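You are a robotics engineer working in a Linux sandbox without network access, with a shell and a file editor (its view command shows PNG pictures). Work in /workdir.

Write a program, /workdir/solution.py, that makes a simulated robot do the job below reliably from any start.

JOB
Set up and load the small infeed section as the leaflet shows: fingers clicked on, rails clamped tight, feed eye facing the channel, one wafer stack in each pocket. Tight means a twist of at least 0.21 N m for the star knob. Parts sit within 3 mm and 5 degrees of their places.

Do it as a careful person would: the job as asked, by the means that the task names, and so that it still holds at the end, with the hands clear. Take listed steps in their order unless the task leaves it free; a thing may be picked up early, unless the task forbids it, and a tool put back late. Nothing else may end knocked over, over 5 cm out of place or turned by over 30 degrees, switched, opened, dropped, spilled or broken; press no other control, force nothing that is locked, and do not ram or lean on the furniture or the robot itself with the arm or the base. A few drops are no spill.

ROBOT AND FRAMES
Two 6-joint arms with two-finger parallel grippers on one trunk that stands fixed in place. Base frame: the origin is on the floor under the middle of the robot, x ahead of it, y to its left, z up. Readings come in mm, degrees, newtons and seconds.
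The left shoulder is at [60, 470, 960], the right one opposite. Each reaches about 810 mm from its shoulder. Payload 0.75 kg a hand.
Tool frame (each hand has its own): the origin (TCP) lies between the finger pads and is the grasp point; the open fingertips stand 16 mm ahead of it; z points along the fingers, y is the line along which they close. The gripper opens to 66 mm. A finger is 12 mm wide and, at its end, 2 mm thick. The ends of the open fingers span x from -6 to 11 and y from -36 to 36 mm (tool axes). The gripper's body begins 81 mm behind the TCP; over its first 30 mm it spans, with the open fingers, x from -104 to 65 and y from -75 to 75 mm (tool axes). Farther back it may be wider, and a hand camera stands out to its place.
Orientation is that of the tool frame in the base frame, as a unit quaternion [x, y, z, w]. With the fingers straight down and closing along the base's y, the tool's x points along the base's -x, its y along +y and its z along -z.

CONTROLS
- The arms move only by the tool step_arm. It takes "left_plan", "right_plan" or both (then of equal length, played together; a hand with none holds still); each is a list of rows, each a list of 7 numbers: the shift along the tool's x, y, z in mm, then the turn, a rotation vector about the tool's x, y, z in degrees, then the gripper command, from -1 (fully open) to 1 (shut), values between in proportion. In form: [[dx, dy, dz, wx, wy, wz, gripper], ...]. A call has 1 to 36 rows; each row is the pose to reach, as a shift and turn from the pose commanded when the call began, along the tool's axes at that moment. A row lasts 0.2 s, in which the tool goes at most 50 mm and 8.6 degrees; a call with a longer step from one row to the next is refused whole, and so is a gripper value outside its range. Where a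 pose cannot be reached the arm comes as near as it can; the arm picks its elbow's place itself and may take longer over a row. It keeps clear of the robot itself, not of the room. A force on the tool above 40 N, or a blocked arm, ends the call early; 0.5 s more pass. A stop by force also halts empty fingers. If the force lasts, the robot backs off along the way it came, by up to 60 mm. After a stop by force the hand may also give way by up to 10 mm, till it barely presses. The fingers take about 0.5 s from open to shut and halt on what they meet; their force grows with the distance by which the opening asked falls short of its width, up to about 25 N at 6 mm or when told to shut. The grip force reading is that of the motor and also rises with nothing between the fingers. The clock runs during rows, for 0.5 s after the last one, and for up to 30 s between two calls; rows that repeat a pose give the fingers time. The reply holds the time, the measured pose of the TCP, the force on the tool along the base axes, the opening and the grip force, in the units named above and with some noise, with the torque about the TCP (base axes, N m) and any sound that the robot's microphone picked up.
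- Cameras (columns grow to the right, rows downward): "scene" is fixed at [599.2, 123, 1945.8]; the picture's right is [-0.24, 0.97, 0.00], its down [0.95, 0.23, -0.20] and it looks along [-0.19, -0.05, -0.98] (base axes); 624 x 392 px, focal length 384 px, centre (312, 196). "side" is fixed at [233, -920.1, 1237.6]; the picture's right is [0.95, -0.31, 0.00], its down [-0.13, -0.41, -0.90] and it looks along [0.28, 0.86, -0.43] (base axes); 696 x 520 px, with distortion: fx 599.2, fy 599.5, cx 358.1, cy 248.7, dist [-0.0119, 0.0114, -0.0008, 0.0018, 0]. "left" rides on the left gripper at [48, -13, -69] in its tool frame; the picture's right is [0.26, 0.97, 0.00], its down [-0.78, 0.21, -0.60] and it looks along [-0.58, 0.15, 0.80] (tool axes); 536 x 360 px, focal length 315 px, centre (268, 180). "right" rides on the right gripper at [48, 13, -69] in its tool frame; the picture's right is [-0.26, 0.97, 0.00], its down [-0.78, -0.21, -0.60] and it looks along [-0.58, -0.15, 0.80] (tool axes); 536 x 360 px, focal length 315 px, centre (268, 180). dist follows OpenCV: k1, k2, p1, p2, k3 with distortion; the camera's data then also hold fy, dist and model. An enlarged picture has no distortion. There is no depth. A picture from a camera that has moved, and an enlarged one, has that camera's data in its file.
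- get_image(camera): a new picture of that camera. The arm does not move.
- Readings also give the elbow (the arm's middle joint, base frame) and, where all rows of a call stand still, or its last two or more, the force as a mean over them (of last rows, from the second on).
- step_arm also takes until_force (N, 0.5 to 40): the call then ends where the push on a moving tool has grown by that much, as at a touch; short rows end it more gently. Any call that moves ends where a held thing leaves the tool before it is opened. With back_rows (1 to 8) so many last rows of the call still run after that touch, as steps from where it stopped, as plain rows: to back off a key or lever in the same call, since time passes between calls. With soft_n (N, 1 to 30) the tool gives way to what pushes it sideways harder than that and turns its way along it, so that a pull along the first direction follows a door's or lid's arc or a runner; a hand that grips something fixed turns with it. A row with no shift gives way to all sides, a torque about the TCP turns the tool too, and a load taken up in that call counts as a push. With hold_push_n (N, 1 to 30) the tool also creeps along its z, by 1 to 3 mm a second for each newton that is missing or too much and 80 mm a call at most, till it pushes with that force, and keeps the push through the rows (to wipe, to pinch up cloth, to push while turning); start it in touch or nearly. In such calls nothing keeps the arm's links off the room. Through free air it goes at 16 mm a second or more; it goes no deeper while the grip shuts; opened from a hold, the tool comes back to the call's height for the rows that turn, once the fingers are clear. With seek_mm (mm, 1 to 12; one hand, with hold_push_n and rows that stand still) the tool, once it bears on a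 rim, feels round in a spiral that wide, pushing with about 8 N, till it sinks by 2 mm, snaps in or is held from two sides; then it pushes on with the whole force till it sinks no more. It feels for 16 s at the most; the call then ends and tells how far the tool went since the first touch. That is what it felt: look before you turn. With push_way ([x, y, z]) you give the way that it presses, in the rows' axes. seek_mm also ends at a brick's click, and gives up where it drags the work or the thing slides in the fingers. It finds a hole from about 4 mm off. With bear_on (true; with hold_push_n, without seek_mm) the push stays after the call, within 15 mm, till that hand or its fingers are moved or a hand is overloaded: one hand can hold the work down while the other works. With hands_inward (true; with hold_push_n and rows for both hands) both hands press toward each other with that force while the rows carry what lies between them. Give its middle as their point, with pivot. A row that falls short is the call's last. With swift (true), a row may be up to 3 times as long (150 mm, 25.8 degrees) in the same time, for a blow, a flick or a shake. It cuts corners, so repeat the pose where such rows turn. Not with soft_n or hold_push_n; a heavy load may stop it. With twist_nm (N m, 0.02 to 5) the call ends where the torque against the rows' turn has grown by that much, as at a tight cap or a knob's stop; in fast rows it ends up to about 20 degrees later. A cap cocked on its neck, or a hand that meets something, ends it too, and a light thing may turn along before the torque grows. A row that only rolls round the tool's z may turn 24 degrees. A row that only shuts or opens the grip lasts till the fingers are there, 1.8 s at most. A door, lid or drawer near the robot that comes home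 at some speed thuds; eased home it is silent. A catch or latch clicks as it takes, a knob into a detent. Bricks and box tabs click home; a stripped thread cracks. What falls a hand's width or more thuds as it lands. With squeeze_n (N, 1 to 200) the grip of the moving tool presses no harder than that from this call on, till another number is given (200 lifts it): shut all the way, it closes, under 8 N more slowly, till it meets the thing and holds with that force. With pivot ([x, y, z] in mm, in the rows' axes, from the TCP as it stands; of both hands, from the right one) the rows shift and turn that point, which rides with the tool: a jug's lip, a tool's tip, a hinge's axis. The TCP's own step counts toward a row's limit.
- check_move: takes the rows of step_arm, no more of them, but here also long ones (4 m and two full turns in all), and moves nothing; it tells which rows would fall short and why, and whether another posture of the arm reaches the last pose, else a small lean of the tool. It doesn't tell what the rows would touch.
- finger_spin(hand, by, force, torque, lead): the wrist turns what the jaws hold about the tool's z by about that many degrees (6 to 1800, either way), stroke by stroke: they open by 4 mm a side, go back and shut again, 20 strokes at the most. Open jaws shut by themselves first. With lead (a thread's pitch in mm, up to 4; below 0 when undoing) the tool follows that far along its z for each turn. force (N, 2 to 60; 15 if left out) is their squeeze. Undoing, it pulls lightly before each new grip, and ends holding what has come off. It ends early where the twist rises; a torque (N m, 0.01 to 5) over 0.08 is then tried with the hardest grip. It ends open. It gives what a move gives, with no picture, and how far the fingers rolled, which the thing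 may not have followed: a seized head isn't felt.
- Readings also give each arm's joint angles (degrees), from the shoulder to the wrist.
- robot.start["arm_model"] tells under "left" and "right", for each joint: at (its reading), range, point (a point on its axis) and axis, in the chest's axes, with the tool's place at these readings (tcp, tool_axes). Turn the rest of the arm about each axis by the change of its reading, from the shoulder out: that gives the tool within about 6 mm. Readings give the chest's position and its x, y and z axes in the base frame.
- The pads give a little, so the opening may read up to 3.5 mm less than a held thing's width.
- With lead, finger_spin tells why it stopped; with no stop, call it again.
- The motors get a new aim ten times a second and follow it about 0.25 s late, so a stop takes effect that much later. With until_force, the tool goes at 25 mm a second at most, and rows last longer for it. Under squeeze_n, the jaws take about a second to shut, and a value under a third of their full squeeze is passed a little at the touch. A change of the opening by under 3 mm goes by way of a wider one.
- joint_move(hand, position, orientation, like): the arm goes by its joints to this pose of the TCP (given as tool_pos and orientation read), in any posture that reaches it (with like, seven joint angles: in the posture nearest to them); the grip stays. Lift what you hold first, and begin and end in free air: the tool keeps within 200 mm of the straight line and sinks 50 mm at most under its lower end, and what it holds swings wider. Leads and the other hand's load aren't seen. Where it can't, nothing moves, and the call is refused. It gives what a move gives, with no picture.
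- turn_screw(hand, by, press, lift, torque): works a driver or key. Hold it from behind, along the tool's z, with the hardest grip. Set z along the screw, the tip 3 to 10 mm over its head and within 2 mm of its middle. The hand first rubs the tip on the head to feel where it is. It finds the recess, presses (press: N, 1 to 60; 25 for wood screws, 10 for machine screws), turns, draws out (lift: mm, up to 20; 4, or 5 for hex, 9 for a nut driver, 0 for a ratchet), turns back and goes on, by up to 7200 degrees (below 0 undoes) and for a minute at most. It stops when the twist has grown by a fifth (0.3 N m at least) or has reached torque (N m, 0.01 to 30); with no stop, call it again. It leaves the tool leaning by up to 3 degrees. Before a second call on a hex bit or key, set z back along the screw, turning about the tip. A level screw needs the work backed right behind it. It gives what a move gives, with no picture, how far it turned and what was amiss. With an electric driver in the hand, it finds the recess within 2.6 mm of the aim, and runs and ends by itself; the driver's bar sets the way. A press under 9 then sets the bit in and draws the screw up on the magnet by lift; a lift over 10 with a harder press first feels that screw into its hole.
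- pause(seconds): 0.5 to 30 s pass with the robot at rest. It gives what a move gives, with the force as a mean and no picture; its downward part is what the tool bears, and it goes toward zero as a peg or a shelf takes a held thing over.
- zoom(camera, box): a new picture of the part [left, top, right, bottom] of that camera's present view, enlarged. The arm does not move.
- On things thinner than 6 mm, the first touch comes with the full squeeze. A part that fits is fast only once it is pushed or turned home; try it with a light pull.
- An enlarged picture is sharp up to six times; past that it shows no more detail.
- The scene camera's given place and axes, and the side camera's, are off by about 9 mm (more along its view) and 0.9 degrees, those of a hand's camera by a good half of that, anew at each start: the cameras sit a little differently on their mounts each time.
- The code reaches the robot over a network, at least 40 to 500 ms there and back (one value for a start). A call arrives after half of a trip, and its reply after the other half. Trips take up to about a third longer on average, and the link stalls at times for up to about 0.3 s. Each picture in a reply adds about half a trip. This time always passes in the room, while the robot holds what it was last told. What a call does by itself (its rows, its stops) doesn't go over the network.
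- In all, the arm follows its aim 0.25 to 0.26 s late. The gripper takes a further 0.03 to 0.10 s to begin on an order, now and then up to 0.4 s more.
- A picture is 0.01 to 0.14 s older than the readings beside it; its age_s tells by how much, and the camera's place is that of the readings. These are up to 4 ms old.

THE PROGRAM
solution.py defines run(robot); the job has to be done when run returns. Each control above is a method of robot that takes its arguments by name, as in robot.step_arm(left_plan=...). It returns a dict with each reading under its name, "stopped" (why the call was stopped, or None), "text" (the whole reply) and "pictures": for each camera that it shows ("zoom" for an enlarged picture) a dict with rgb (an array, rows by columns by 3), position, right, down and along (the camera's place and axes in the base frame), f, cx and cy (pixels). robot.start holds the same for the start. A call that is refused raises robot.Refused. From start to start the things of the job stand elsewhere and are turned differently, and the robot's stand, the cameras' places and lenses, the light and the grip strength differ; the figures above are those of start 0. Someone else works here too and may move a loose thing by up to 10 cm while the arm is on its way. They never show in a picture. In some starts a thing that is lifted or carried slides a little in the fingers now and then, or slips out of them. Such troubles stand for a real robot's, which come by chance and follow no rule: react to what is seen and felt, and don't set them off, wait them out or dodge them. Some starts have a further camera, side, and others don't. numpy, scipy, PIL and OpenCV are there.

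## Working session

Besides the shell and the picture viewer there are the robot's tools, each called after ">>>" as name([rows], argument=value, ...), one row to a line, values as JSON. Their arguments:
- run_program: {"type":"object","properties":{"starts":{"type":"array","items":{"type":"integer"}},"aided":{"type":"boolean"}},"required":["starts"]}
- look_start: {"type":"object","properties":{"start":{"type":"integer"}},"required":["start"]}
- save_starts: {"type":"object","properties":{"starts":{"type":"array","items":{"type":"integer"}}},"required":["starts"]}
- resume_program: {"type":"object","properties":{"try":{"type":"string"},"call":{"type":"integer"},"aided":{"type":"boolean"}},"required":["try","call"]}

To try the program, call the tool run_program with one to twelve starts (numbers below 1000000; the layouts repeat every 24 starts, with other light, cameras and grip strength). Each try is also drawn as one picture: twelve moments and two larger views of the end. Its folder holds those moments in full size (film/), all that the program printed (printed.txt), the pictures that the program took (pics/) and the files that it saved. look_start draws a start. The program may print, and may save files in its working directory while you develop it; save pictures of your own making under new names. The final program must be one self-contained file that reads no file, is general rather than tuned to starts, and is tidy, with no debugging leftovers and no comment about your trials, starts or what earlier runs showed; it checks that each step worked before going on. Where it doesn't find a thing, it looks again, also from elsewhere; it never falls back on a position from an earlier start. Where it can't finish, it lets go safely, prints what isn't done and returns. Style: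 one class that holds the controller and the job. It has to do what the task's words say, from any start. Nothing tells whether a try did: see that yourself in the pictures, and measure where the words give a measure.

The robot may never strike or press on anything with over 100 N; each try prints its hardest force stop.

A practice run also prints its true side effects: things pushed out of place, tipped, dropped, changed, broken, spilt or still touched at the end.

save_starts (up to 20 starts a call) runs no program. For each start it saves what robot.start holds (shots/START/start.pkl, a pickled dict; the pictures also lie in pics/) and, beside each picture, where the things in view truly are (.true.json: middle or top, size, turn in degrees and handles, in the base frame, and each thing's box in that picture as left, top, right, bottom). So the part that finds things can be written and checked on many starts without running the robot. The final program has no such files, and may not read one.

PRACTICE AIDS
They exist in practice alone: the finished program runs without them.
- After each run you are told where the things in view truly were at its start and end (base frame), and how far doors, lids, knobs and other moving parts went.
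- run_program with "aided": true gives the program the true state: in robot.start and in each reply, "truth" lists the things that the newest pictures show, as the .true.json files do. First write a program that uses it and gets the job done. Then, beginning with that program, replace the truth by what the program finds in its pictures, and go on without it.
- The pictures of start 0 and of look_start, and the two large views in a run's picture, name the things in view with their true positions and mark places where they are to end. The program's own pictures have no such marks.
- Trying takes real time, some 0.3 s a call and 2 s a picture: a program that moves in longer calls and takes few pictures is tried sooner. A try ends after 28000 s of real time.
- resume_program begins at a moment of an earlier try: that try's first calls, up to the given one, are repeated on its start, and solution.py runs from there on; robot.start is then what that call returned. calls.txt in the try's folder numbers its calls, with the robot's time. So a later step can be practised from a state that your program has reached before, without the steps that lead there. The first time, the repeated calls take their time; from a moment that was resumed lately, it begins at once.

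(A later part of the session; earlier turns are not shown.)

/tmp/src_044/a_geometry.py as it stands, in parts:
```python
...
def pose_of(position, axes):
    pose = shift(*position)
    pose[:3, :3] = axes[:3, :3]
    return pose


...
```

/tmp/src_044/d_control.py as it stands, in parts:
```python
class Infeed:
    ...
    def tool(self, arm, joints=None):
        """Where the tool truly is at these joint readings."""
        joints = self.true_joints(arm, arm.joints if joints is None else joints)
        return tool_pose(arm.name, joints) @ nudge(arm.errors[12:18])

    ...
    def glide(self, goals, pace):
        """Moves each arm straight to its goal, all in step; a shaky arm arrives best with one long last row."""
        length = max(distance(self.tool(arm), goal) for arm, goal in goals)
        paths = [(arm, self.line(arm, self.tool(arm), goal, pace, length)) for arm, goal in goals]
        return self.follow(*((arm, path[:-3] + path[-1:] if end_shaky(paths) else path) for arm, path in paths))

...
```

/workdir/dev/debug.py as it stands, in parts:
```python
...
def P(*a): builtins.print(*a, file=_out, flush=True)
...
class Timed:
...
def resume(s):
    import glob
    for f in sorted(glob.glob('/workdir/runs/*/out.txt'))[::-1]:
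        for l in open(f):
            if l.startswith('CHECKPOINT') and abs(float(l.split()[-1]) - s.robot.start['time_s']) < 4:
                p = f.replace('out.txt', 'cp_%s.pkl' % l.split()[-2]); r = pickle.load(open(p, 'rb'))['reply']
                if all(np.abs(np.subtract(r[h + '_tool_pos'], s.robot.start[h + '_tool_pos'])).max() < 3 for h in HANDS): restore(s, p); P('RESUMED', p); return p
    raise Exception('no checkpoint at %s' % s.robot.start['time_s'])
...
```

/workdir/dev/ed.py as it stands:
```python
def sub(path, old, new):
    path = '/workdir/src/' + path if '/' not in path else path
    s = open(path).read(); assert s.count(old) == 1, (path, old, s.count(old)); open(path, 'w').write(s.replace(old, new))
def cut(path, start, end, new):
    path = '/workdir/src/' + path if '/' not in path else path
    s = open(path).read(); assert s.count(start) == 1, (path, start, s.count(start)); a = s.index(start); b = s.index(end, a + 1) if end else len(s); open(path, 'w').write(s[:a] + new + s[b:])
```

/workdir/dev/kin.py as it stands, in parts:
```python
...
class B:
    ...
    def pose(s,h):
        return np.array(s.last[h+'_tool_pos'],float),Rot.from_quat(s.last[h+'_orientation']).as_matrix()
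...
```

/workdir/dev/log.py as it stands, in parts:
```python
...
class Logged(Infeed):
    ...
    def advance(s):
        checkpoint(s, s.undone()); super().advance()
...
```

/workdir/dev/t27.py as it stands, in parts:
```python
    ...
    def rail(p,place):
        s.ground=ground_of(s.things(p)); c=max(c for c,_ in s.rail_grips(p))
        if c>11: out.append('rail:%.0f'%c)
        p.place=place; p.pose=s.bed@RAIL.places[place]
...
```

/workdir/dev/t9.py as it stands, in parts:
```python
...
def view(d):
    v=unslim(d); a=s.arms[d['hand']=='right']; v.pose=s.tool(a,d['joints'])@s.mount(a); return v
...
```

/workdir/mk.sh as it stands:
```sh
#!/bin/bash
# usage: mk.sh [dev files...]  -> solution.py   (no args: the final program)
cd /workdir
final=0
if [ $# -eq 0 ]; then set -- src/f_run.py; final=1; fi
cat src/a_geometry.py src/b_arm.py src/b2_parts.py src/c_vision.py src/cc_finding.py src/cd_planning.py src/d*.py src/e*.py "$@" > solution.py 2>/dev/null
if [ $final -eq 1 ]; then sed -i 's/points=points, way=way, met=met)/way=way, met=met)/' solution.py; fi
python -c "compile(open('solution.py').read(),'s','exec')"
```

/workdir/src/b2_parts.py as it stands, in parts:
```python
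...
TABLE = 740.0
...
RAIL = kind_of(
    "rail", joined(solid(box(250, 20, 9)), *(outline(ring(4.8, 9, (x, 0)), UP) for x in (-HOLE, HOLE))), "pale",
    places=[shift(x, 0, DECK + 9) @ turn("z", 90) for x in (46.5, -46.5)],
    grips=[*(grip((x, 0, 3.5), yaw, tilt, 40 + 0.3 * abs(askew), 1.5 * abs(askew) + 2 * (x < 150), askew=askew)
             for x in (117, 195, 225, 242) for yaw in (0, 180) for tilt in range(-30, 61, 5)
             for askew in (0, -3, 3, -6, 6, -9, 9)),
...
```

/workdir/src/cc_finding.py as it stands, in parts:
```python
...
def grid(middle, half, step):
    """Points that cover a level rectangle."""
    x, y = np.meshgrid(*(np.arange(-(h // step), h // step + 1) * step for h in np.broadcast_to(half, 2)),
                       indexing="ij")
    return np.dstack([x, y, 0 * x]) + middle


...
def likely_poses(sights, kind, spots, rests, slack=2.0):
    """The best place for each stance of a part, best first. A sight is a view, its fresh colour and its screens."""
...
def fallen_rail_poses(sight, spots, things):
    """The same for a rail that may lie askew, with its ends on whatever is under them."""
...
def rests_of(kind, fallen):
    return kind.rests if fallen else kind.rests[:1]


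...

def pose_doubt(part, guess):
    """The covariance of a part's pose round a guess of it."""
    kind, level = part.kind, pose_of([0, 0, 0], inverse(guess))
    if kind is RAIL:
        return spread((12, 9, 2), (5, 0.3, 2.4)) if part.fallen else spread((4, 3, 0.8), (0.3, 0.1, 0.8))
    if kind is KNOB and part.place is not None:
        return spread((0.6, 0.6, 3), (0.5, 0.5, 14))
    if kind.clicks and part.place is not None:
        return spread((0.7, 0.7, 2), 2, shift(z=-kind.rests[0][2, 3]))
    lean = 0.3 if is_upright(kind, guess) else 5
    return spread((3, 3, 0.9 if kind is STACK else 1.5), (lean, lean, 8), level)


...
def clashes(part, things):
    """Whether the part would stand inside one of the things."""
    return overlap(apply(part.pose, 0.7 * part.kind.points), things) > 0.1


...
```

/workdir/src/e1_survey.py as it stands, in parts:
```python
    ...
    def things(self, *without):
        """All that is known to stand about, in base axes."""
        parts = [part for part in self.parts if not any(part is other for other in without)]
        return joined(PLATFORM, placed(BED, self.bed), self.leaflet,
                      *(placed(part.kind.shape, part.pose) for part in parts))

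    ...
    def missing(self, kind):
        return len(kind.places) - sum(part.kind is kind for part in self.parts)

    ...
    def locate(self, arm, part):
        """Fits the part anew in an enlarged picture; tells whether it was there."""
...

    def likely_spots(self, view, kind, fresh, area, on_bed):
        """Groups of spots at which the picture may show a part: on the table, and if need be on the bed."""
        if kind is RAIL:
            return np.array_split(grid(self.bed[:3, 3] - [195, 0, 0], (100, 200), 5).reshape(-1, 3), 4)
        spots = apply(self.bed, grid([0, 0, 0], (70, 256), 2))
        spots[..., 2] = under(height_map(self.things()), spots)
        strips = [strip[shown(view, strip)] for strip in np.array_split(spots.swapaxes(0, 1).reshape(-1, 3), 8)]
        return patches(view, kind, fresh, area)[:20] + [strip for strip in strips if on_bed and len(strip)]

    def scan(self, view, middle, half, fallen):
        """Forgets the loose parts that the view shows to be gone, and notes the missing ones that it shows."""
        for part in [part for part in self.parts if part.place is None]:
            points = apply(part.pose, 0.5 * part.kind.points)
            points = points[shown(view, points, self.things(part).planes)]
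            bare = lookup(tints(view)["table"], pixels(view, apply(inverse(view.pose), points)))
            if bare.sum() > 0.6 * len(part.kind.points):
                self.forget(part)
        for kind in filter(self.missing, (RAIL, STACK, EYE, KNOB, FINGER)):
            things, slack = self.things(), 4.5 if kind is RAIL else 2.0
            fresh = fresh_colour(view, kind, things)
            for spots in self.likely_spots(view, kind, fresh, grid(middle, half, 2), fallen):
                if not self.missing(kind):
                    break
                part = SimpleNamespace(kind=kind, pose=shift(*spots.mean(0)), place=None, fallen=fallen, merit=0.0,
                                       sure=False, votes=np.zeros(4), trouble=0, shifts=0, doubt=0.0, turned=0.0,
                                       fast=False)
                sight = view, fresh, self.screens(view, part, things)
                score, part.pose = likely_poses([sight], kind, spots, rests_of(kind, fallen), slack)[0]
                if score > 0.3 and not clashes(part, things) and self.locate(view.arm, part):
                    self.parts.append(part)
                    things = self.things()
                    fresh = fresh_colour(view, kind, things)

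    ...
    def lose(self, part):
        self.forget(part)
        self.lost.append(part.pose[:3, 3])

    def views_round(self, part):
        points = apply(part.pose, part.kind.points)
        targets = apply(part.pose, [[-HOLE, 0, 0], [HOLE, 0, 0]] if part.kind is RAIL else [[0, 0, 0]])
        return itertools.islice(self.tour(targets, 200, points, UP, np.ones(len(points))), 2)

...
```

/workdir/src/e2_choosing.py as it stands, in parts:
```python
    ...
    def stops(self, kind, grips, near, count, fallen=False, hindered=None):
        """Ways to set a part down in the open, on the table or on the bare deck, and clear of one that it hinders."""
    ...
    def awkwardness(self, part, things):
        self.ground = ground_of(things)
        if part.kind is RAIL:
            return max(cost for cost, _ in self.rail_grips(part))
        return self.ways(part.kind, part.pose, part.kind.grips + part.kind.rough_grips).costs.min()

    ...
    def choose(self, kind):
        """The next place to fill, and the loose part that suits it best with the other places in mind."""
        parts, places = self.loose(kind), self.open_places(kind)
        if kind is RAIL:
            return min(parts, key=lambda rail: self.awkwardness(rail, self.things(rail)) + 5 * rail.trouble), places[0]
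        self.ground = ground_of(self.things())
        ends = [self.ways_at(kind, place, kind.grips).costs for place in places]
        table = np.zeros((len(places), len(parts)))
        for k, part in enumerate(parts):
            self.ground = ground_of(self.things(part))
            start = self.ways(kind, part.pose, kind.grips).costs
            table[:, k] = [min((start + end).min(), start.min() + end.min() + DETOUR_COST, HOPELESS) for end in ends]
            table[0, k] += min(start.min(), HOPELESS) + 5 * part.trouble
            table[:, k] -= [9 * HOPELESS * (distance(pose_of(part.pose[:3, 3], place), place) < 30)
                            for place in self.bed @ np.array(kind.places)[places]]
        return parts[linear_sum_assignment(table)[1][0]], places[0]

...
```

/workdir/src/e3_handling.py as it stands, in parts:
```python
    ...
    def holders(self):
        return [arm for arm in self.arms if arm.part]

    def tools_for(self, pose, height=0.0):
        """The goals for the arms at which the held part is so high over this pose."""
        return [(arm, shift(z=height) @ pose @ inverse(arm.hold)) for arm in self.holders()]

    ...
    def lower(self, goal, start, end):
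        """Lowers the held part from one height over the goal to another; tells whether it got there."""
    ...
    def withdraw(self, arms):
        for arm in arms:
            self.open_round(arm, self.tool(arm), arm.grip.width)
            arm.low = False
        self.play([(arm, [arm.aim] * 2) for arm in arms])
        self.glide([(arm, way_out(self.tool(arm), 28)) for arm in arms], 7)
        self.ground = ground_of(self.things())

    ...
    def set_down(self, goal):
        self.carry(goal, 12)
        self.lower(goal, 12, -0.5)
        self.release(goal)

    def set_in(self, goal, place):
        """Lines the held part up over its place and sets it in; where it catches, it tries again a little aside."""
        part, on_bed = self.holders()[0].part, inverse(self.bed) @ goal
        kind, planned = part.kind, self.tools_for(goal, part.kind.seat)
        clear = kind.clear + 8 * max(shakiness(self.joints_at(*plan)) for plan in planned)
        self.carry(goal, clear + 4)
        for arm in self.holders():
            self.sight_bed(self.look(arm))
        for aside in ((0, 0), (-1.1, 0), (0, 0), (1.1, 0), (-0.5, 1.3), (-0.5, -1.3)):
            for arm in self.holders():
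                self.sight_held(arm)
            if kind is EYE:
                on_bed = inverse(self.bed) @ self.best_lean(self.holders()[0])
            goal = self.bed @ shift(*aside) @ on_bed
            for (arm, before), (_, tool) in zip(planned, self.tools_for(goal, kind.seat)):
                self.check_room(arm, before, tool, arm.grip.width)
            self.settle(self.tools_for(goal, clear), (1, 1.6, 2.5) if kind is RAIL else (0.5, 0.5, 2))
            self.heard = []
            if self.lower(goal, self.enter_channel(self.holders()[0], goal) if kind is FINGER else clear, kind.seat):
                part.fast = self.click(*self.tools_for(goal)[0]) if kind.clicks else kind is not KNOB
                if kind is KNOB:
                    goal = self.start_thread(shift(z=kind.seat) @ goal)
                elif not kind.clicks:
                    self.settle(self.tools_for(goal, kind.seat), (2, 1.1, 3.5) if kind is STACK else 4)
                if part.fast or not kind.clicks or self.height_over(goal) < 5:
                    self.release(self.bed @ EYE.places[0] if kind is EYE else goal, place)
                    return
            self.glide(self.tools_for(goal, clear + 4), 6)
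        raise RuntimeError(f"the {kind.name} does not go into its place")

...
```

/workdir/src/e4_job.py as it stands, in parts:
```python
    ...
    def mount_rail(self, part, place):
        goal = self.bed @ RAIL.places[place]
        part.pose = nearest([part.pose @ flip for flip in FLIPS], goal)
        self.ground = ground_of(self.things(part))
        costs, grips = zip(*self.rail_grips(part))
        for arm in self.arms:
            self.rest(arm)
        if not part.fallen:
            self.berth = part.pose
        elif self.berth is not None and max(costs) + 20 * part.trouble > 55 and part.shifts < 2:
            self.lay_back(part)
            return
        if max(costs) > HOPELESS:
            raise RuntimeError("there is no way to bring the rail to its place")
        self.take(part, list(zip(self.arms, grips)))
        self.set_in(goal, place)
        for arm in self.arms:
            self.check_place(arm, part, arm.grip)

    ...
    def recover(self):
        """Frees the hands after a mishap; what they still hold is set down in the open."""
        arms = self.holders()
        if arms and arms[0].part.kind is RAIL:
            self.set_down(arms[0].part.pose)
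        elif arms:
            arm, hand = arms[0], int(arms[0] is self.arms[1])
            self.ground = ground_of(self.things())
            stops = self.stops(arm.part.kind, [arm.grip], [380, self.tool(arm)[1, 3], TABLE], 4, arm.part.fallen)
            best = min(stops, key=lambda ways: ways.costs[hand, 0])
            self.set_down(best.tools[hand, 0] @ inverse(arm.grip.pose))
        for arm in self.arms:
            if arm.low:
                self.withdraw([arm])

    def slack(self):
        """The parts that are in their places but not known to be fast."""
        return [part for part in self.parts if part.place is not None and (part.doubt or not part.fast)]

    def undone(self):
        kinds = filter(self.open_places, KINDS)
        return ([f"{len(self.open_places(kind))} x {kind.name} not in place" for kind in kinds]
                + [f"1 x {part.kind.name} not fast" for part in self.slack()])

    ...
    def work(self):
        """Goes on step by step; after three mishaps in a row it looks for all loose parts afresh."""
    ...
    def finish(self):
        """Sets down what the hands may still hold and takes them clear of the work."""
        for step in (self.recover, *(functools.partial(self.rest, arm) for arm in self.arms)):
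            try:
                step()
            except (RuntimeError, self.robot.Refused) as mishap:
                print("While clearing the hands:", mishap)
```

```bash
cd /workdir && grep -n "def ring" -A6 src/a_geometry.py; sed -n '/def rail_grips/,/^$/p;/def awkwardness/,/^$/p' src/e2_choosing.py; cat > /tmp/e.py <<'EOF'
exec(open('/workdir/dev/ed.py').read())
sub('e1_survey.py', '''    def likely_spots(self, view, kind, fresh, area, on_bed):
        """Groups of spots at which the picture may show a part: on the table, and if need be on the bed."""
        if kind is RAIL:
''', '''    def likely_spots(self, view, kind, fresh, area, fallen):
        """Groups of spots at which the picture may show a part: on the table, and a fallen one also on the bed."""
        if kind is RAIL and fallen:
            return [grid(self.bed[:3, 3] - [150, 0, 0], (150, 200), 5).reshape(-1, 3)] * self.missing(RAIL)
        if kind is RAIL:
''')
sub('e1_survey.py', 'if on_bed and len(strip)]', 'if fallen and len(strip)]')
sub('e1_survey.py', '''                score, part.pose = likely_poses([sight], kind, spots, rests_of(kind, fallen), slack)[0]
                if score > 0.3 and not clashes(part, things) and self.locate(view.arm, part):
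''', '''                score, part.pose = (fallen_rail_poses(sight, spots, things) if kind is RAIL and fallen
                                    else likely_poses([sight], kind, spots, rests_of(kind, fallen), slack))[0]
                if (score > 0.3 and not clashes(part, things) and self.locate(view.arm, part)
                        and not (kind is RAIL and clashes(part, things))):
''')
sub('e2_choosing.py', '''            return min(parts, key=lambda rail: self.awkwardness(rail, self.things(rail)) + 5 * rail.trouble), places[0]
''', '''            parts = list(filter(is_propped, parts)) or parts
            return min(parts, key=lambda rail: self.awkwardness(rail, self.things(rail)) + 5 * rail.trouble), places[0]
''')
sub('cc_finding.py', '''def pose_doubt(''', '''def is_propped(rail):
    return rail.pose[2, 3] > TABLE + RAIL.rests[0][2, 3] + 6


def pose_doubt(''')
sub('e4_job.py', '''        elif self.berth is not None and max(costs) + 20 * part.trouble > 55 and part.shifts < 2:
''', '''        elif self.berth is not None and part.shifts < 2 and (is_propped(part) or max(costs) + 20 * part.trouble > 55):
''')
sub('e3_handling.py', '''        self.lower(goal, 12, -0.5)
''', '''        for height in (6, -0.5):
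            self.glide(self.tools_for(goal, height), 4)
''')
sub('e3_handling.py', 'for aside in ((0, 0), (-1.1, 0), (0, 0), (1.1, 0), (-0.5, 1.3), (-0.5, -1.3)):', 'for aside in ASIDES:')
sub('b2_parts.py', '''NOTCH = ''', '''# By how much the aim is shifted, try by try, while a part catches over its place.
ASIDES = [(0, 0), (-1.1, 0), (0, 0), (1.1, 0), (-0.5, 1.3), (-0.5, -1.3),
          (-2, 1.2), (-2, -1.2), (0, 2.4), (0, -2.4), (2, 1.2), (2, -1.2)]
NOTCH = ''')
EOF
python /tmp/e.py; cat > dev/r_rails.py <<'EOF'

def run(robot):
    s = Logged(Timed(robot)); P(time.strftime('%X'))
    try:
        resume(s); full = s.undone; s.undone = lambda: [u for u in full() if 'rail' in u or 'finger' in u]
        globals()['checkpoint'] = lambda *a: None
        s.work(); s.finish()
    except Exception: P(traceback.format_exc())
    P(time.strftime('%X'), s.undone())
EOF
./mk.sh dev/debug.py dev/log.py dev/r_rails.py
```

```text
122:def ring(radius, z, centre=(0, 0), count=24):
123-    angles = np.arange(count) * 2 * np.pi / count
124-    return np.c_[centre[0] + radius * np.cos(angles), centre[1] + radius * np.sin(angles), np.full(count, z)]
125-
126-
127-def drum(radius, low, high, centre=(0, 0), count=24):
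128-    return np.r_[ring(radius, low, centre, count), ring(radius, high, centre, count)]
    def awkwardness(self, part, things):
        self.ground = ground_of(things)
        if part.kind is RAIL:
            return max(cost for cost, _ in self.rail_grips(part))
        return self.ways(part.kind, part.pose, part.kind.grips + part.kind.rough_grips).costs.min()

    def rail_grips(self, part):
        """For each arm, the cost and the grip of its best way to bring its own end of a rail to the next place."""
        goal = self.bed @ RAIL.places[self.open_places(RAIL)[0]]
        poses = nearest([part.pose @ flip for flip in FLIPS], goal), goal
        choices = []
        for arm, flip in zip(self.arms, FLIPS[::3]):
            grips = [SimpleNamespace(pose=flip @ g.pose, width=g.width, cost=g.cost) for g in RAIL.grips]
            costs = sum(holds(arm, self.ground, RAIL, pose, grips)[0] for pose in poses)
            costs += 0.3 * holds(arm, self.ground, RAIL, lifted(poses[0], RAIL_LANE), grips)[0]
            choices.append((costs.min(), grips[costs.argmin()]))
        return choices
```

>>> resume_program(try="052_start159", call=375, aided=true)

```text
start 159: the program ran to its end; ended at 1247 s after 131 calls; force stops 0; side effects: none; picture: runs/053_start159/film.png
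truly, at the start (base frame, mm): short guide rail middle [282.0, -28.0, 749.0], turned -86.0 degrees; short guide rail middle [373.0, -71.0, 749.0], turned -91.0 degrees; small wafer stack middle [400.0, -420.0, 764.0], turned 167.0 degrees; small wafer stack middle [626.0, -391.0, 764.0], turned -18.0 degrees; small wafer stack middle [318.0, -373.0, 764.0], turned -125.0 degrees; small wafer stack middle [650.0, -307.0, 764.0], turned 57.0 degrees; small wafer stack middle [484.0, -339.0, 764.0], turned -38.0 degrees; small wafer stack middle [296.0, -499.0, 764.0], turned 92.0 degrees; pusher finger middle [316.0, 388.0, 764.0], turned -145.0 degrees; pusher finger middle [483.0, 362.0, 764.0], turned 168.0 degrees; pusher finger middle [529.0, 372.0, 764.0], turned -170.0 degrees; pusher finger middle [316.0, 304.0, 764.0], turned 3.0 degrees; pusher finger middle [714.0, 490.0, 764.0], turned 115.0 degrees; pusher finger middle [524.0, 328.0, 764.0], turned -104.0 degrees; pusher finger middle [649.0, 80.0, 764.0], turned -67.0 degrees; star knob middle [572.0, 445.0, 753.0], turned -178.0 degrees
truly, at the end (base frame, mm): short guide rail middle [458.0, 30.0, 795.0], turned -90.0 degrees; short guide rail middle [551.0, 31.0, 795.0], turned -90.0 degrees; small wafer stack middle [400.0, -420.0, 764.0], turned 167.0 degrees; small wafer stack middle [626.0, -391.0, 764.0], turned -18.0 degrees; small wafer stack middle [318.0, -373.0, 764.0], turned -125.0 degrees; small wafer stack middle [650.0, -307.0, 764.0], turned 57.0 degrees; small wafer stack middle [484.0, -339.0, 764.0], turned -38.0 degrees; small wafer stack middle [296.0, -499.0, 764.0], turned 92.0 degrees; pusher finger middle [505.0, -48.0, 795.0], turned -90.0 degrees; pusher finger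 middle [505.0, 108.0, 795.0], turned 90.0 degrees; pusher finger middle [505.0, 186.0, 795.0], turned -91.0 degrees; pusher finger middle [505.0, 30.0, 795.0], turned 90.0 degrees; pusher finger middle [505.0, -126.0, 795.0], turned 91.0 degrees; pusher finger middle [505.0, -204.0, 795.0], turned 90.0 degrees; pusher finger middle [505.0, 264.0, 795.0], turned -90.0 degrees; star knob middle [572.0, 445.0, 753.0], turned -178.0 degrees
```

```bash
cd /workdir && grep -v " held\| bed v\| rub\|withdraw" runs/053_start159/out.txt | sed 's/array//g; s/  */ /g' | cut -c1-190 | head -50
```

```text
07:14:36
RESUMED /workdir/runs/052_start159/cp_375.pkl
 locate v002 l eye True merit 0.97 sup 0.97 n 153 [616.6 327.5 756.7] yaw 72.4 tilt 0.1 moved [-0.8 0.3 0.5] [0. 0. 0. 0.] 
 locate v003 l knob True merit 0.96 sup 0.98 n 176 [418. 488. 752.8] yaw 17.5 tilt 0.1 moved [ 0.5 -1.1 -0.3] 
 locate v004 l knob True merit 0.83 sup 0.86 n 229 [577.8 437.2 754.3] yaw 27.3 tilt 0.0 moved [0.3 0.1 1.1] TRUE d [ 5.8 -7.8 1.3] -0.5 t0 
 locate v005 l knob True merit 0.82 sup 0.89 n 275 [620.6 142.3 753.3] yaw -2.4 tilt 0.1 moved [ 1.1 -0.8 0.1] 
 scan v001 [392 941] left [ 427. 524. 1058.] missing [0, 1, 1, 0, 6] cpu 12.7
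 locate v007 l rail True merit 0.93 sup 0.96 n 216 [372.2 -82.8 748.1] yaw 89.1 tilt 0.7 moved [-3.3 -0.9 -0.9] TRUE d [-0.8 -5.8 -0.9] -0.9 t0 
 locate v008 l stack False merit 0.35 sup 0.52 n 188 [ 303.5 -394.9 764.1] yaw 60.0 tilt 0.0 moved [0. 0. 0.] TRUE d [-14.5 -21.9 0.1] 5.0 t0 
 locate v009 l stack True merit 0.85 sup 0.89 n 184 [ 314.3 -375.7 764.1] yaw 57.1 tilt 0.0 moved [ 0.8 1.2 -0. ] TRUE d [-3.7 -2.7 0.1] 2.1 t0 
 locate v010 l stack True merit 0.85 sup 0.87 n 194 [ 621.1 -401.3 763.8] yaw 164.7 tilt 0.0 moved [-0.3 1.5 -0.3] TRUE d [ -4.9 -10.3 -0.2] 2.7 t0 
 locate v011 l stack True merit 0.92 sup 0.94 n 189 [ 647.1 -316.4 764.1] yaw 57.7 tilt 0.0 moved [-0.3 0.5 0. ] TRUE d [-2.9 -9.4 0.1] 0.7 t0 
 scan v006 [399 962] left [ 397. -19. 1038.] missing [0, 0, 1, 0, 3] cpu 15.0
 locate v013 l rail True merit 0.91 sup 0.92 n 156 [365.9 -37.6 779.9] yaw 69.8 tilt 6.4 moved [0.8 0.2 2.8] TRUE d [-1.1 -6.6 0.9] -0.2 t7 
 scan v012 [402 984] left [ 474. 254. 1059.] missing [0, 0, 1, 0, 3] cpu 12.6
 locate v015 r stack True merit 0.85 sup 0.88 n 185 [ 290. -504.3 764.5] yaw 93.4 tilt 0.0 moved [0.6 0.6 0.4] TRUE d [-6. -5.3 0.5] 1.4 t0 
 locate v016 r stack True merit 0.85 sup 0.87 n 173 [ 395.2 -426.9 764.4] yaw 164.6 tilt 0.0 moved [-0.3 -0. 0.2] TRUE d [-4.8 -6.9 0.4] -2.4 t0 
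 locate v017 r stack True merit 0.85 sup 0.87 n 175 [ 480.5 -344.9 764.1] yaw 139.7 tilt 0.0 moved [-0.9 -0.1 0. ] TRUE d [-3.5 -5.9 0.1] -2.3 t0 
 scan v014 [408 1008] right [ 275. -394. 1063.] missing [0, 0, 1, 0, 0] cpu 4.6
 scan v018 [410 1019] right [ 418. -264. 1063.] missing [0, 0, 1, 0, 0] cpu 1.3
 locate v020 l knob True merit 0.79 sup 0.82 n 261 [635.6 276.5 752.9] yaw 36.5 tilt 0.0 moved [ 0.1 -0.7 -0.3] 
 scan v019 [414 1028] left [ 277. 428. 1063.] missing [0, 0, 0, 0, 0] cpu 1.8
 locate v021 l knob True merit 0.77 sup 0.84 n 228 [620.1 142.7 753.4] yaw -1.9 tilt 0.0 moved [-0.5 0.4 0.1] 
 locate v022 l knob True merit 0.94 sup 0.97 n 236 [635.4 276.7 753.6] yaw 36.2 tilt 0.1 moved [-0.2 0.2 0.8] 
 locate v023 r rail True merit 0.82 sup 0.82 n 122 [367.4 -34.3 780.9] yaw 69.8 tilt 6.6 moved [1.5 3.3 1. ] TRUE d [ 0.4 -3.3 1.9] -0.2 t7 
 take [428 1066] [(39.6, 22.1, ([-0.2, -0.1, -0.4, 0.1, -0.1, -0. ]))]
 locate v024 l rail True merit 1.00 sup 1.00 n 112 [371.9 -82.4 748.5] yaw 89.0 tilt 0.1 moved [-0.2 0.4 0.3] TRUE d [-1.1 -5.4 -0.5] -1.0 t0 
 locate v025 r rail True merit 0.77 sup 0.89 n 107 [372.1 -83.5 749. ] yaw 89.0 tilt 0.4 moved [ 0.1 -1. 0.6] TRUE d [-0.9 -6.5 0. ] -1.0 t0 
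 take [453 1126] [(39.8, 21.7, ([ 0.9, -0.9, -0.7, 0.4, 0.3, 0.1])), (39.8, 22.1, ([ 0.6, 0.1, 0.1, -0.1, 0. , -0.1]))]
 lower [468 1155] True (([-0.4, -0.2, 33.5]), -3.6) (([-0.7, -1. , 31.9]), -5.4) -> (([-0.2, 1.4, 0.5]), -1.8) (([0.4, 0.4, 1.5]), -3.5)
 locate v030 l rail True merit 0.83 sup 0.83 n 102 [551.8 23.9 794.5] yaw 89.4 tilt 0.0 moved [-0.4 1.2 -0.1] TRUE d [ 0.8 -7.1 -0.5] -0.6 t0 OFF [ 1.2 0.4 -0.1] yaw 0.1 tilt 0.0
 locate v031 r rail True merit 0.80 sup 0.80 n 99 [551.6 22.6 794.7] yaw 89.6 tilt 0.0 moved [-0.3 -1.3 0.2] TRUE d [ 0.6 -8.4 -0.3] -0.4 t0 OFF [-0.1 0.7 0.1] yaw 0.3 tilt 0.0
 locate v032 l rail True merit 1.00 sup 1.00 n 112 [281.9 -33.6 748.9] yaw 93.5 tilt 0.1 moved [ 0.5 -2.6 -0.5] TRUE d [-0.1 -3.6 -0.1] -0.5 t0 
 locate v033 r rail True merit 0.83 sup 0.91 n 108 [281.6 -33.3 749.1] yaw 93.6 tilt 0.1 moved [-0.3 0.3 0.3] TRUE d [-0.4 -3.3 0.1] -0.4 t0 
 take [487 1203] [(39.8, 22.4, ([-0.8, 0.2, -0.5, 0. , -0.1, 0.1])), (39.8, 21.5, ([ 0.1, 0.3, 0.4, -0. , 0.1, 0. ]))]
 lower [498 1226] True (([-0. , 0.8, 34.3]), -2.0) (([ 0.4, 0.5, 34.6]), -3.9) -> (([-0.9, -0.2, 0.3]), 1.5) (([ 0.3, -0.2, 0.6]), -2.4)
 locate v038 l rail True merit 0.86 sup 0.86 n 97 [458.9 22.9 794.6] yaw 89.5 tilt 0.0 moved [-0.3 -0.9 -0. ] TRUE d [ 0.9 -7.1 -0.4] -0.5 t0 OFF [-0.9 0.3 -0. ] yaw 0.2 tilt 0.0
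 locate v039 r rail True merit 0.84 sup 0.84 n 100 [458.7 22.9 795.2] yaw 89.6 tilt 0.0 moved [-0.3 -0.1 0.6] TRUE d [ 0.7 -7.1 0.2] -0.4 t0 OFF [-1. 0.6 0.6] yaw 0.3 tilt 0.0
07:18:24 []
```

```bash
cd /workdir && cat > /tmp/e.py <<'EOF'
exec(open('/workdir/dev/ed.py').read())
sub('e4_job.py', '''        """Frees the hands after a mishap; what they still hold is set down in the open."""
        arms = self.holders()
        if arms and arms[0].part.kind is RAIL:
            self.set_down(arms[0].part.pose)
        elif arms:
''', '''        """Frees the hands after a mishap; what they still hold is set down in the open and looked at."""
        arms = self.holders()
        part = arms[0].part if arms else None
        if part and part.kind is RAIL:
            self.set_down(part.pose)
        elif part:
''')
sub('e4_job.py', 'self.stops(arm.part.kind, [arm.grip], [380, self.tool(arm)[1, 3], TABLE], 4, arm.part.fallen)', 'self.stops(part.kind, [arm.grip], [380, self.tool(arm)[1, 3], TABLE], 4, part.fallen)')
sub('e4_job.py', '''                self.withdraw([arm])

    def slack''', '''                self.withdraw([arm])
        if part and not any(self.locate(view.arm, part) for view in self.views_round(part)):
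            self.lose(part)

    def slack''')
EOF
python /tmp/e.py; cat dev/slip.py | cut -c1-250; ls -d runs/043*
```

```text
class Slip(Logged):
    slips = None
    def open_places(s, kind): return super().open_places(kind) if kind is RAIL else []
    def rail_grips(s, part):
        r = super().rail_grips(part); P('  rail_grips', pstr(part.pose), part.fallen, [(round(c, 1), apply(g.pose, PAD).round(), round(g.width, 1)) for c, g in r]); return r
    def lay_back(s, part): P('LAY BACK', s.t()); super().lay_back(part)
    def carry(s, goal, height):
        arms = s.holders(); n = len(s.open_places(RAIL))
        if len(arms) == 2 and n not in s.slips:
            s.slips.append(n); a = s.arms[(n + s.odd) % 2]
            lane = s.tools_for(lifted(goal, RAIL_LANE)); s.glide([(each, lifted(s.tool(each), tool[2, 3])) for each, tool in lane], 10)
            part, a.part = a.part, None; s.set_jaws([a], 66, 3); a.part = part; P('SLIP', a.name, s.t())
            s.set_jaws([a], 0, 3); s.check_holds()
        super().carry(goal, height)
def run(robot):
    s = Slip(Timed(robot)); P(time.strftime('%X'))
    try:
        if robot.start['time_s'] > 1: resume(s)
        else: s.prepare(); s.slips = []; s.odd = int(abs(s.bed[0, 3]) * 1000) % 2; s.cleared = True
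        s.work(); s.finish()
    except Exception: P(traceback.format_exc())
    s.dump(); P(time.strftime('%X'), s.undone())
runs/043_start0
runs/043_start10
runs/043_start24
runs/043_start27
runs/043_start29
runs/043_start34
runs/043_start5
runs/043_start96
```

```bash
cd /workdir && python - <<'EOF'
t=open('dev/slip.py').read()
t=t.replace("            part, a.part = a.part, None;", "            f = s.dice.uniform(.35, 1) if n == 1 else .3 + (abs(s.bed[1, 3]) * 100) % 1 * .7; s.glide([(each, pose_of((1 - f) * s.tool(each)[:3, 3] + f * tool[:3, 3], s.tool(each))) for each, tool in lane], 10); P('FRACTION', f)\n            part, a.part = a.part, None;")
t=t.replace("s.work(); s.finish()","adv = s.advance\n        def advance():\n            if s.reply['time_s'] > 1500: raise LookupError('too long')\n            adv()\n        s.advance = advance; s.work(); s.finish()")
open('dev/slip3.py','w').write(t)
EOF
./mk.sh dev/debug.py dev/log.py dev/slip3.py
```

```text
(no output)
```

>>> run_program(starts=[144,149,145,150,154,156,159,167], aided=true)

```text
start 144: the program ran to its end; ended at 188 s after 81 calls; force stops 0; side effects: none; picture: runs/054_start144/film.png
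truly, at the start (base frame, mm): short guide rail middle [377.0, -34.0, 749.0], turned -94.0 degrees; short guide rail middle [459.0, 10.0, 749.0], turned -90.0 degrees; small wafer stack middle [578.0, -315.0, 764.0], turned -43.0 degrees; small wafer stack middle [478.0, -369.0, 764.0], turned 111.0 degrees; small wafer stack middle [448.0, -478.0, 764.0], turned -47.0 degrees; small wafer stack middle [405.0, -347.0, 764.0], turned -89.0 degrees; small wafer stack middle [774.0, -312.0, 764.0], turned -152.0 degrees; small wafer stack middle [673.0, -373.0, 764.0], turned -14.0 degrees; pusher finger middle [655.0, 353.0, 764.0], turned -80.0 degrees; pusher finger middle [517.0, 496.0, 764.0], turned 12.0 degrees; pusher finger middle [746.0, 414.0, 764.0], turned 25.0 degrees; pusher finger middle [694.0, 295.0, 764.0], turned 61.0 degrees; pusher finger middle [378.0, 474.0, 764.0], turned -145.0 degrees; pusher finger middle [387.0, 337.0, 764.0], turned 129.0 degrees; pusher finger middle [520.0, 16.0, 764.0], turned 68.0 degrees; star knob middle [373.0, 389.0, 753.0], turned 138.0 degrees
truly, at the end (base frame, mm): short guide rail middle [377.0, -34.0, 749.0], turned -94.0 degrees; short guide rail middle [459.0, 10.0, 749.0], turned -90.0 degrees; small wafer stack middle [578.0, -315.0, 764.0], turned -43.0 degrees; small wafer stack middle [478.0, -369.0, 764.0], turned 111.0 degrees; small wafer stack middle [448.0, -478.0, 764.0], turned -47.0 degrees; small wafer stack middle [405.0, -347.0, 764.0], turned -89.0 degrees; small wafer stack middle [774.0, -312.0, 764.0], turned -152.0 degrees; small wafer stack middle [673.0, -373.0, 764.0], turned -14.0 degrees; pusher finger middle [655.0, 353.0, 764.0], turned -80.0 degrees; pusher finger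 middle [517.0, 496.0, 764.0], turned 12.0 degrees; pusher finger middle [746.0, 414.0, 764.0], turned 25.0 degrees; pusher finger middle [694.0, 295.0, 764.0], turned 61.0 degrees; pusher finger middle [378.0, 474.0, 764.0], turned -145.0 degrees; pusher finger middle [387.0, 337.0, 764.0], turned 129.0 degrees; pusher finger middle [520.0, 16.0, 764.0], turned 68.0 degrees; star knob middle [373.0, 389.0, 753.0], turned 138.0 degrees

start 149: the program ran to its end; ended at 263 s after 115 calls; force stops 0; side effects: none; picture: runs/054_start149/film.png
truly, at the start (base frame, mm): short guide rail middle [384.0, 113.0, 749.0], turned -94.0 degrees; short guide rail middle [459.0, 26.0, 749.0], turned -90.0 degrees; small wafer stack middle [642.0, -403.0, 764.0], turned -106.0 degrees; small wafer stack middle [434.0, -325.0, 764.0], turned 44.0 degrees; small wafer stack middle [567.0, -387.0, 764.0], turned 101.0 degrees; small wafer stack middle [449.0, -433.0, 764.0], turned -36.0 degrees; small wafer stack middle [661.0, -283.0, 764.0], turned 5.0 degrees; small wafer stack middle [525.0, -306.0, 764.0], turned 22.0 degrees; pusher finger middle [463.0, 351.0, 764.0], turned -135.0 degrees; pusher finger middle [588.0, 348.0, 764.0], turned -114.0 degrees; pusher finger middle [522.0, 311.0, 764.0], turned 49.0 degrees; pusher finger middle [419.0, 410.0, 764.0], turned 26.0 degrees; pusher finger middle [495.0, 401.0, 764.0], turned 97.0 degrees; pusher finger middle [745.0, 331.0, 764.0], turned 59.0 degrees; pusher finger middle [517.0, 165.0, 764.0], turned 135.0 degrees; star knob middle [639.0, 397.0, 753.0], turned -117.0 degrees
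truly, at the end (base frame, mm): short guide rail middle [384.0, 113.0, 749.0], turned -94.0 degrees; short guide rail middle [459.0, 26.0, 749.0], turned -90.0 degrees; small wafer stack middle [642.0, -403.0, 764.0], turned -106.0 degrees; small wafer stack middle [434.0, -325.0, 764.0], turned 44.0 degrees; small wafer stack middle [567.0, -387.0, 764.0], turned 101.0 degrees; small wafer stack middle [449.0, -433.0, 764.0], turned -36.0 degrees; small wafer stack middle [661.0, -283.0, 764.0], turned 5.0 degrees; small wafer stack middle [525.0, -306.0, 764.0], turned 22.0 degrees; pusher finger middle [463.0, 351.0, 764.0], turned -135.0 degrees; pusher finger middle [588.0, 348.0, 764.0], turned -114.0 degrees; pusher finger middle [522.0, 311.0, 764.0], turned 49.0 degrees; pusher finger middle [419.0, 410.0, 764.0], turned 26.0 degrees; pusher finger middle [495.0, 401.0, 764.0], turned 97.0 degrees; pusher finger middle [745.0, 331.0, 764.0], turned 59.0 degrees; pusher finger middle [517.0, 165.0, 764.0], turned 135.0 degrees; star knob middle [639.0, 397.0, 753.0], turned -117.0 degrees

start 145: the program ran to its end; ended at 228 s after 93 calls; force stops 0; side effects: none; picture: runs/054_start145/film.png
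truly, at the start (base frame, mm): short guide rail middle [301.0, -14.0, 749.0], turned -91.0 degrees; short guide rail middle [370.0, -16.0, 749.0], turned -90.0 degrees; small wafer stack middle [306.0, -524.0, 764.0], turned 66.0 degrees; small wafer stack middle [496.0, -342.0, 764.0], turned 104.0 degrees; small wafer stack middle [633.0, -380.0, 764.0], turned 158.0 degrees; small wafer stack middle [633.0, -135.0, 764.0], turned -68.0 degrees; small wafer stack middle [411.0, -540.0, 764.0], turned 174.0 degrees; small wafer stack middle [390.0, -396.0, 764.0], turned -9.0 degrees; pusher finger middle [672.0, 379.0, 764.0], turned -78.0 degrees; pusher finger middle [609.0, 334.0, 764.0], turned 101.0 degrees; pusher finger middle [508.0, 286.0, 764.0], turned 22.0 degrees; pusher finger middle [579.0, 380.0, 764.0], turned -4.0 degrees; pusher finger middle [317.0, 399.0, 764.0], turned 8.0 degrees; pusher finger middle [369.0, 392.0, 764.0], turned -72.0 degrees; pusher finger middle [448.0, 393.0, 764.0], turned 75.0 degrees; star knob middle [492.0, 331.0, 753.0], turned -83.0 degrees
truly, at the end (base frame, mm): short guide rail middle [301.0, -14.0, 749.0], turned -91.0 degrees; short guide rail middle [370.0, -16.0, 749.0], turned -90.0 degrees; small wafer stack middle [306.0, -524.0, 764.0], turned 66.0 degrees; small wafer stack middle [496.0, -342.0, 764.0], turned 104.0 degrees; small wafer stack middle [633.0, -380.0, 764.0], turned 158.0 degrees; small wafer stack middle [633.0, -135.0, 764.0], turned -68.0 degrees; small wafer stack middle [411.0, -540.0, 764.0], turned 174.0 degrees; small wafer stack middle [390.0, -396.0, 764.0], turned -9.0 degrees; pusher finger middle [672.0, 379.0, 764.0], turned -78.0 degrees; pusher finger middle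 [609.0, 334.0, 764.0], turned 101.0 degrees; pusher finger middle [508.0, 286.0, 764.0], turned 22.0 degrees; pusher finger middle [579.0, 380.0, 764.0], turned -4.0 degrees; pusher finger middle [317.0, 399.0, 764.0], turned 8.0 degrees; pusher finger middle [369.0, 392.0, 764.0], turned -72.0 degrees; pusher finger middle [448.0, 393.0, 764.0], turned 75.0 degrees; star knob middle [492.0, 331.0, 753.0], turned -83.0 degrees

start 150: the program ran to its end; ended at 244 s after 106 calls; force stops 0; side effects: none; picture: runs/054_start150/film.png
truly, at the start (base frame, mm): short guide rail middle [271.0, -31.0, 749.0], turned -92.0 degrees; short guide rail middle [371.0, -101.0, 749.0], turned -90.0 degrees; small wafer stack middle [319.0, -418.0, 764.0], turned -24.0 degrees; small wafer stack middle [291.0, -550.0, 764.0], turned -59.0 degrees; small wafer stack middle [720.0, -446.0, 764.0], turned 161.0 degrees; small wafer stack middle [378.0, -538.0, 764.0], turned 98.0 degrees; small wafer stack middle [480.0, -536.0, 764.0], turned 73.0 degrees; small wafer stack middle [477.0, -426.0, 764.0], turned -174.0 degrees; pusher finger middle [267.0, 434.0, 764.0], turned 110.0 degrees; pusher finger middle [482.0, 262.0, 764.0], turned 62.0 degrees; pusher finger middle [416.0, 357.0, 764.0], turned -121.0 degrees; pusher finger middle [371.0, 268.0, 764.0], turned -161.0 degrees; pusher finger middle [553.0, 429.0, 764.0], turned -110.0 degrees; pusher finger middle [507.0, 464.0, 764.0], turned 118.0 degrees; pusher finger middle [352.0, 377.0, 764.0], turned -162.0 degrees; star knob middle [644.0, 153.0, 753.0], turned -56.0 degrees
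truly, at the end (base frame, mm): short guide rail middle [271.0, -31.0, 749.0], turned -92.0 degrees; short guide rail middle [371.0, -101.0, 749.0], turned -90.0 degrees; small wafer stack middle [319.0, -418.0, 764.0], turned -24.0 degrees; small wafer stack middle [291.0, -550.0, 764.0], turned -59.0 degrees; small wafer stack middle [720.0, -446.0, 764.0], turned 161.0 degrees; small wafer stack middle [378.0, -538.0, 764.0], turned 98.0 degrees; small wafer stack middle [480.0, -536.0, 764.0], turned 73.0 degrees; small wafer stack middle [477.0, -426.0, 764.0], turned -174.0 degrees; pusher finger middle [267.0, 434.0, 764.0], turned 110.0 degrees; pusher finger middle [482.0, 262.0, 764.0], turned 62.0 degrees; pusher finger middle [416.0, 357.0, 764.0], turned -121.0 degrees; pusher finger middle [371.0, 268.0, 764.0], turned -161.0 degrees; pusher finger middle [553.0, 429.0, 764.0], turned -110.0 degrees; pusher finger middle [507.0, 464.0, 764.0], turned 118.0 degrees; pusher finger middle [352.0, 377.0, 764.0], turned -162.0 degrees; star knob middle [644.0, 153.0, 753.0], turned -56.0 degrees

start 154: the program ran to its end; ended at 328 s after 128 calls; force stops 0; side effects: none; picture: runs/054_start154/film.png
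truly, at the start (base frame, mm): short guide rail middle [342.0, 124.0, 749.0], turned -91.0 degrees; short guide rail middle [425.0, 6.0, 749.0], turned -94.0 degrees; small wafer stack middle [730.0, -346.0, 764.0], turned 113.0 degrees; small wafer stack middle [404.0, -295.0, 764.0], turned 33.0 degrees; small wafer stack middle [444.0, -378.0, 764.0], turned 0.0 degrees; small wafer stack middle [539.0, -349.0, 764.0], turned 163.0 degrees; small wafer stack middle [522.0, -254.0, 764.0], turned -104.0 degrees; small wafer stack middle [648.0, -237.0, 764.0], turned 152.0 degrees; pusher finger middle [755.0, 368.0, 764.0], turned 30.0 degrees; pusher finger middle [354.0, 572.0, 764.0], turned -63.0 degrees; pusher finger middle [543.0, 554.0, 764.0], turned -7.0 degrees; pusher finger middle [418.0, 363.0, 764.0], turned 154.0 degrees; pusher finger middle [631.0, 534.0, 764.0], turned -46.0 degrees; pusher finger middle [540.0, 389.0, 764.0], turned 60.0 degrees; pusher finger middle [286.0, 215.0, 764.0], turned -108.0 degrees; star knob middle [488.0, 481.0, 753.0], turned 38.0 degrees
truly, at the end (base frame, mm): short guide rail middle [342.0, 124.0, 749.0], turned -91.0 degrees; short guide rail middle [425.0, 6.0, 749.0], turned -94.0 degrees; small wafer stack middle [730.0, -346.0, 764.0], turned 113.0 degrees; small wafer stack middle [404.0, -295.0, 764.0], turned 33.0 degrees; small wafer stack middle [444.0, -378.0, 764.0], turned 0.0 degrees; small wafer stack middle [539.0, -349.0, 764.0], turned 163.0 degrees; small wafer stack middle [522.0, -254.0, 764.0], turned -104.0 degrees; small wafer stack middle [648.0, -237.0, 764.0], turned 152.0 degrees; pusher finger middle [755.0, 368.0, 764.0], turned 30.0 degrees; pusher finger middle [354.0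, 572.0, 764.0], turned -63.0 degrees; pusher finger middle [543.0, 554.0, 764.0], turned -7.0 degrees; pusher finger middle [418.0, 363.0, 764.0], turned 154.0 degrees; pusher finger middle [631.0, 534.0, 764.0], turned -46.0 degrees; pusher finger middle [540.0, 389.0, 764.0], turned 60.0 degrees; pusher finger middle [286.0, 215.0, 764.0], turned -108.0 degrees; star knob middle [488.0, 481.0, 753.0], turned 38.0 degrees

start 156: the program ran to its end; ended at 301 s after 121 calls; force stops 0; side effects: none; picture: runs/054_start156/film.png
truly, at the start (base frame, mm): short guide rail middle [342.0, -137.0, 749.0], turned -88.0 degrees; short guide rail middle [409.0, -124.0, 749.0], turned -90.0 degrees; small wafer stack middle [560.0, -596.0, 764.0], turned 160.0 degrees; small wafer stack middle [335.0, -531.0, 764.0], turned 162.0 degrees; small wafer stack middle [471.0, -464.0, 764.0], turned -99.0 degrees; small wafer stack middle [439.0, -542.0, 764.0], turned -70.0 degrees; small wafer stack middle [669.0, -449.0, 764.0], turned -112.0 degrees; small wafer stack middle [723.0, -558.0, 764.0], turned 117.0 degrees; pusher finger middle [468.0, 38.0, 764.0], turned 60.0 degrees; pusher finger middle [290.0, 198.0, 764.0], turned -67.0 degrees; pusher finger middle [515.0, 209.0, 764.0], turned 85.0 degrees; pusher finger middle [640.0, 315.0, 764.0], turned 52.0 degrees; pusher finger middle [464.0, 274.0, 764.0], turned -172.0 degrees; pusher finger middle [446.0, 376.0, 764.0], turned 164.0 degrees; pusher finger middle [429.0, 338.0, 764.0], turned 171.0 degrees; star knob middle [590.0, 206.0, 753.0], turned -56.0 degrees
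truly, at the end (base frame, mm): short guide rail middle [342.0, -137.0, 749.0], turned -88.0 degrees; short guide rail middle [409.0, -124.0, 749.0], turned -90.0 degrees; small wafer stack middle [560.0, -596.0, 764.0], turned 160.0 degrees; small wafer stack middle [335.0, -531.0, 764.0], turned 162.0 degrees; small wafer stack middle [471.0, -464.0, 764.0], turned -99.0 degrees; small wafer stack middle [439.0, -542.0, 764.0], turned -70.0 degrees; small wafer stack middle [669.0, -449.0, 764.0], turned -112.0 degrees; small wafer stack middle [723.0, -558.0, 764.0], turned 117.0 degrees; pusher finger middle [468.0, 38.0, 764.0], turned 60.0 degrees; pusher finger middle [290.0, 198.0, 764.0], turned -67.0 degrees; pusher finger middle [515.0, 209.0, 764.0], turned 85.0 degrees; pusher finger middle [640.0, 315.0, 764.0], turned 52.0 degrees; pusher finger middle [464.0, 274.0, 764.0], turned -172.0 degrees; pusher finger middle [446.0, 376.0, 764.0], turned 164.0 degrees; pusher finger middle [429.0, 338.0, 764.0], turned 171.0 degrees; star knob middle [590.0, 206.0, 753.0], turned -56.0 degrees

start 159: the program ran to its end; ended at 253 s after 110 calls; force stops 0; side effects: none; picture: runs/054_start159/film.png
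truly, at the start (base frame, mm): short guide rail middle [282.0, -28.0, 749.0], turned -86.0 degrees; short guide rail middle [373.0, -71.0, 749.0], turned -91.0 degrees; small wafer stack middle [400.0, -420.0, 764.0], turned 167.0 degrees; small wafer stack middle [626.0, -391.0, 764.0], turned -18.0 degrees; small wafer stack middle [318.0, -373.0, 764.0], turned -125.0 degrees; small wafer stack middle [650.0, -307.0, 764.0], turned 57.0 degrees; small wafer stack middle [484.0, -339.0, 764.0], turned -38.0 degrees; small wafer stack middle [296.0, -499.0, 764.0], turned 92.0 degrees; pusher finger middle [316.0, 388.0, 764.0], turned -145.0 degrees; pusher finger middle [483.0, 362.0, 764.0], turned 168.0 degrees; pusher finger middle [529.0, 372.0, 764.0], turned -170.0 degrees; pusher finger middle [316.0, 304.0, 764.0], turned 3.0 degrees; pusher finger middle [714.0, 490.0, 764.0], turned 115.0 degrees; pusher finger middle [524.0, 328.0, 764.0], turned -104.0 degrees; pusher finger middle [649.0, 80.0, 764.0], turned -67.0 degrees; star knob middle [572.0, 445.0, 753.0], turned -178.0 degrees
truly, at the end (base frame, mm): short guide rail middle [282.0, -28.0, 749.0], turned -86.0 degrees; short guide rail middle [373.0, -71.0, 749.0], turned -91.0 degrees; small wafer stack middle [400.0, -420.0, 764.0], turned 167.0 degrees; small wafer stack middle [626.0, -391.0, 764.0], turned -18.0 degrees; small wafer stack middle [318.0, -373.0, 764.0], turned -125.0 degrees; small wafer stack middle [650.0, -307.0, 764.0], turned 57.0 degrees; small wafer stack middle [484.0, -339.0, 764.0], turned -38.0 degrees; small wafer stack middle [296.0, -499.0, 764.0], turned 92.0 degrees; pusher finger middle [316.0, 388.0, 764.0], turned -145.0 degrees; pusher finger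 middle [483.0, 362.0, 764.0], turned 168.0 degrees; pusher finger middle [529.0, 372.0, 764.0], turned -170.0 degrees; pusher finger middle [316.0, 304.0, 764.0], turned 3.0 degrees; pusher finger middle [714.0, 490.0, 764.0], turned 115.0 degrees; pusher finger middle [524.0, 328.0, 764.0], turned -104.0 degrees; pusher finger middle [649.0, 80.0, 764.0], turned -67.0 degrees; star knob middle [572.0, 445.0, 753.0], turned -178.0 degrees

start 167: the program ran to its end; ended at 321 s after 115 calls; force stops 0; side effects: none; picture: runs/054_start167/film.png
truly, at the start (base frame, mm): short guide rail middle [333.0, 180.0, 749.0], turned 86.0 degrees; short guide rail middle [421.0, 264.0, 749.0], turned 92.0 degrees; small wafer stack middle [372.0, -174.0, 764.0], turned -60.0 degrees; small wafer stack middle [328.0, -307.0, 764.0], turned -147.0 degrees; small wafer stack middle [508.0, -327.0, 764.0], turned -176.0 degrees; small wafer stack middle [653.0, -222.0, 764.0], turned -103.0 degrees; small wafer stack middle [550.0, -231.0, 764.0], turned 114.0 degrees; small wafer stack middle [511.0, -126.0, 764.0], turned 92.0 degrees; pusher finger middle [341.0, 588.0, 764.0], turned 138.0 degrees; pusher finger middle [379.0, 632.0, 764.0], turned 79.0 degrees; pusher finger middle [435.0, 549.0, 764.0], turned 131.0 degrees; pusher finger middle [421.0, 604.0, 764.0], turned -75.0 degrees; pusher finger middle [668.0, 271.0, 764.0], turned -143.0 degrees; pusher finger middle [579.0, 707.0, 764.0], turned -167.0 degrees; pusher finger middle [636.0, 553.0, 764.0], turned 74.0 degrees; star knob middle [509.0, 628.0, 753.0], turned 6.0 degrees
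truly, at the end (base frame, mm): short guide rail middle [333.0, 180.0, 749.0], turned 86.0 degrees; short guide rail middle [421.0, 264.0, 749.0], turned 92.0 degrees; small wafer stack middle [372.0, -174.0, 764.0], turned -60.0 degrees; small wafer stack middle [328.0, -307.0, 764.0], turned -147.0 degrees; small wafer stack middle [508.0, -327.0, 764.0], turned -176.0 degrees; small wafer stack middle [653.0, -222.0, 764.0], turned -103.0 degrees; small wafer stack middle [550.0, -231.0, 764.0], turned 114.0 degrees; small wafer stack middle [511.0, -126.0, 764.0], turned 92.0 degrees; pusher finger middle [341.0, 588.0, 764.0], turned 138.0 degrees; pusher finger middle [379.0, 632.0, 764.0], turned 79.0 degrees; pusher finger middle [435.0, 549.0, 764.0], turned 131.0 degrees; pusher finger middle [421.0, 604.0, 764.0], turned -75.0 degrees; pusher finger middle [668.0, 271.0, 764.0], turned -143.0 degrees; pusher finger middle [579.0, 707.0, 764.0], turned -167.0 degrees; pusher finger middle [636.0, 553.0, 764.0], turned 74.0 degrees; star knob middle [509.0, 628.0, 753.0], turned 6.0 degrees
```

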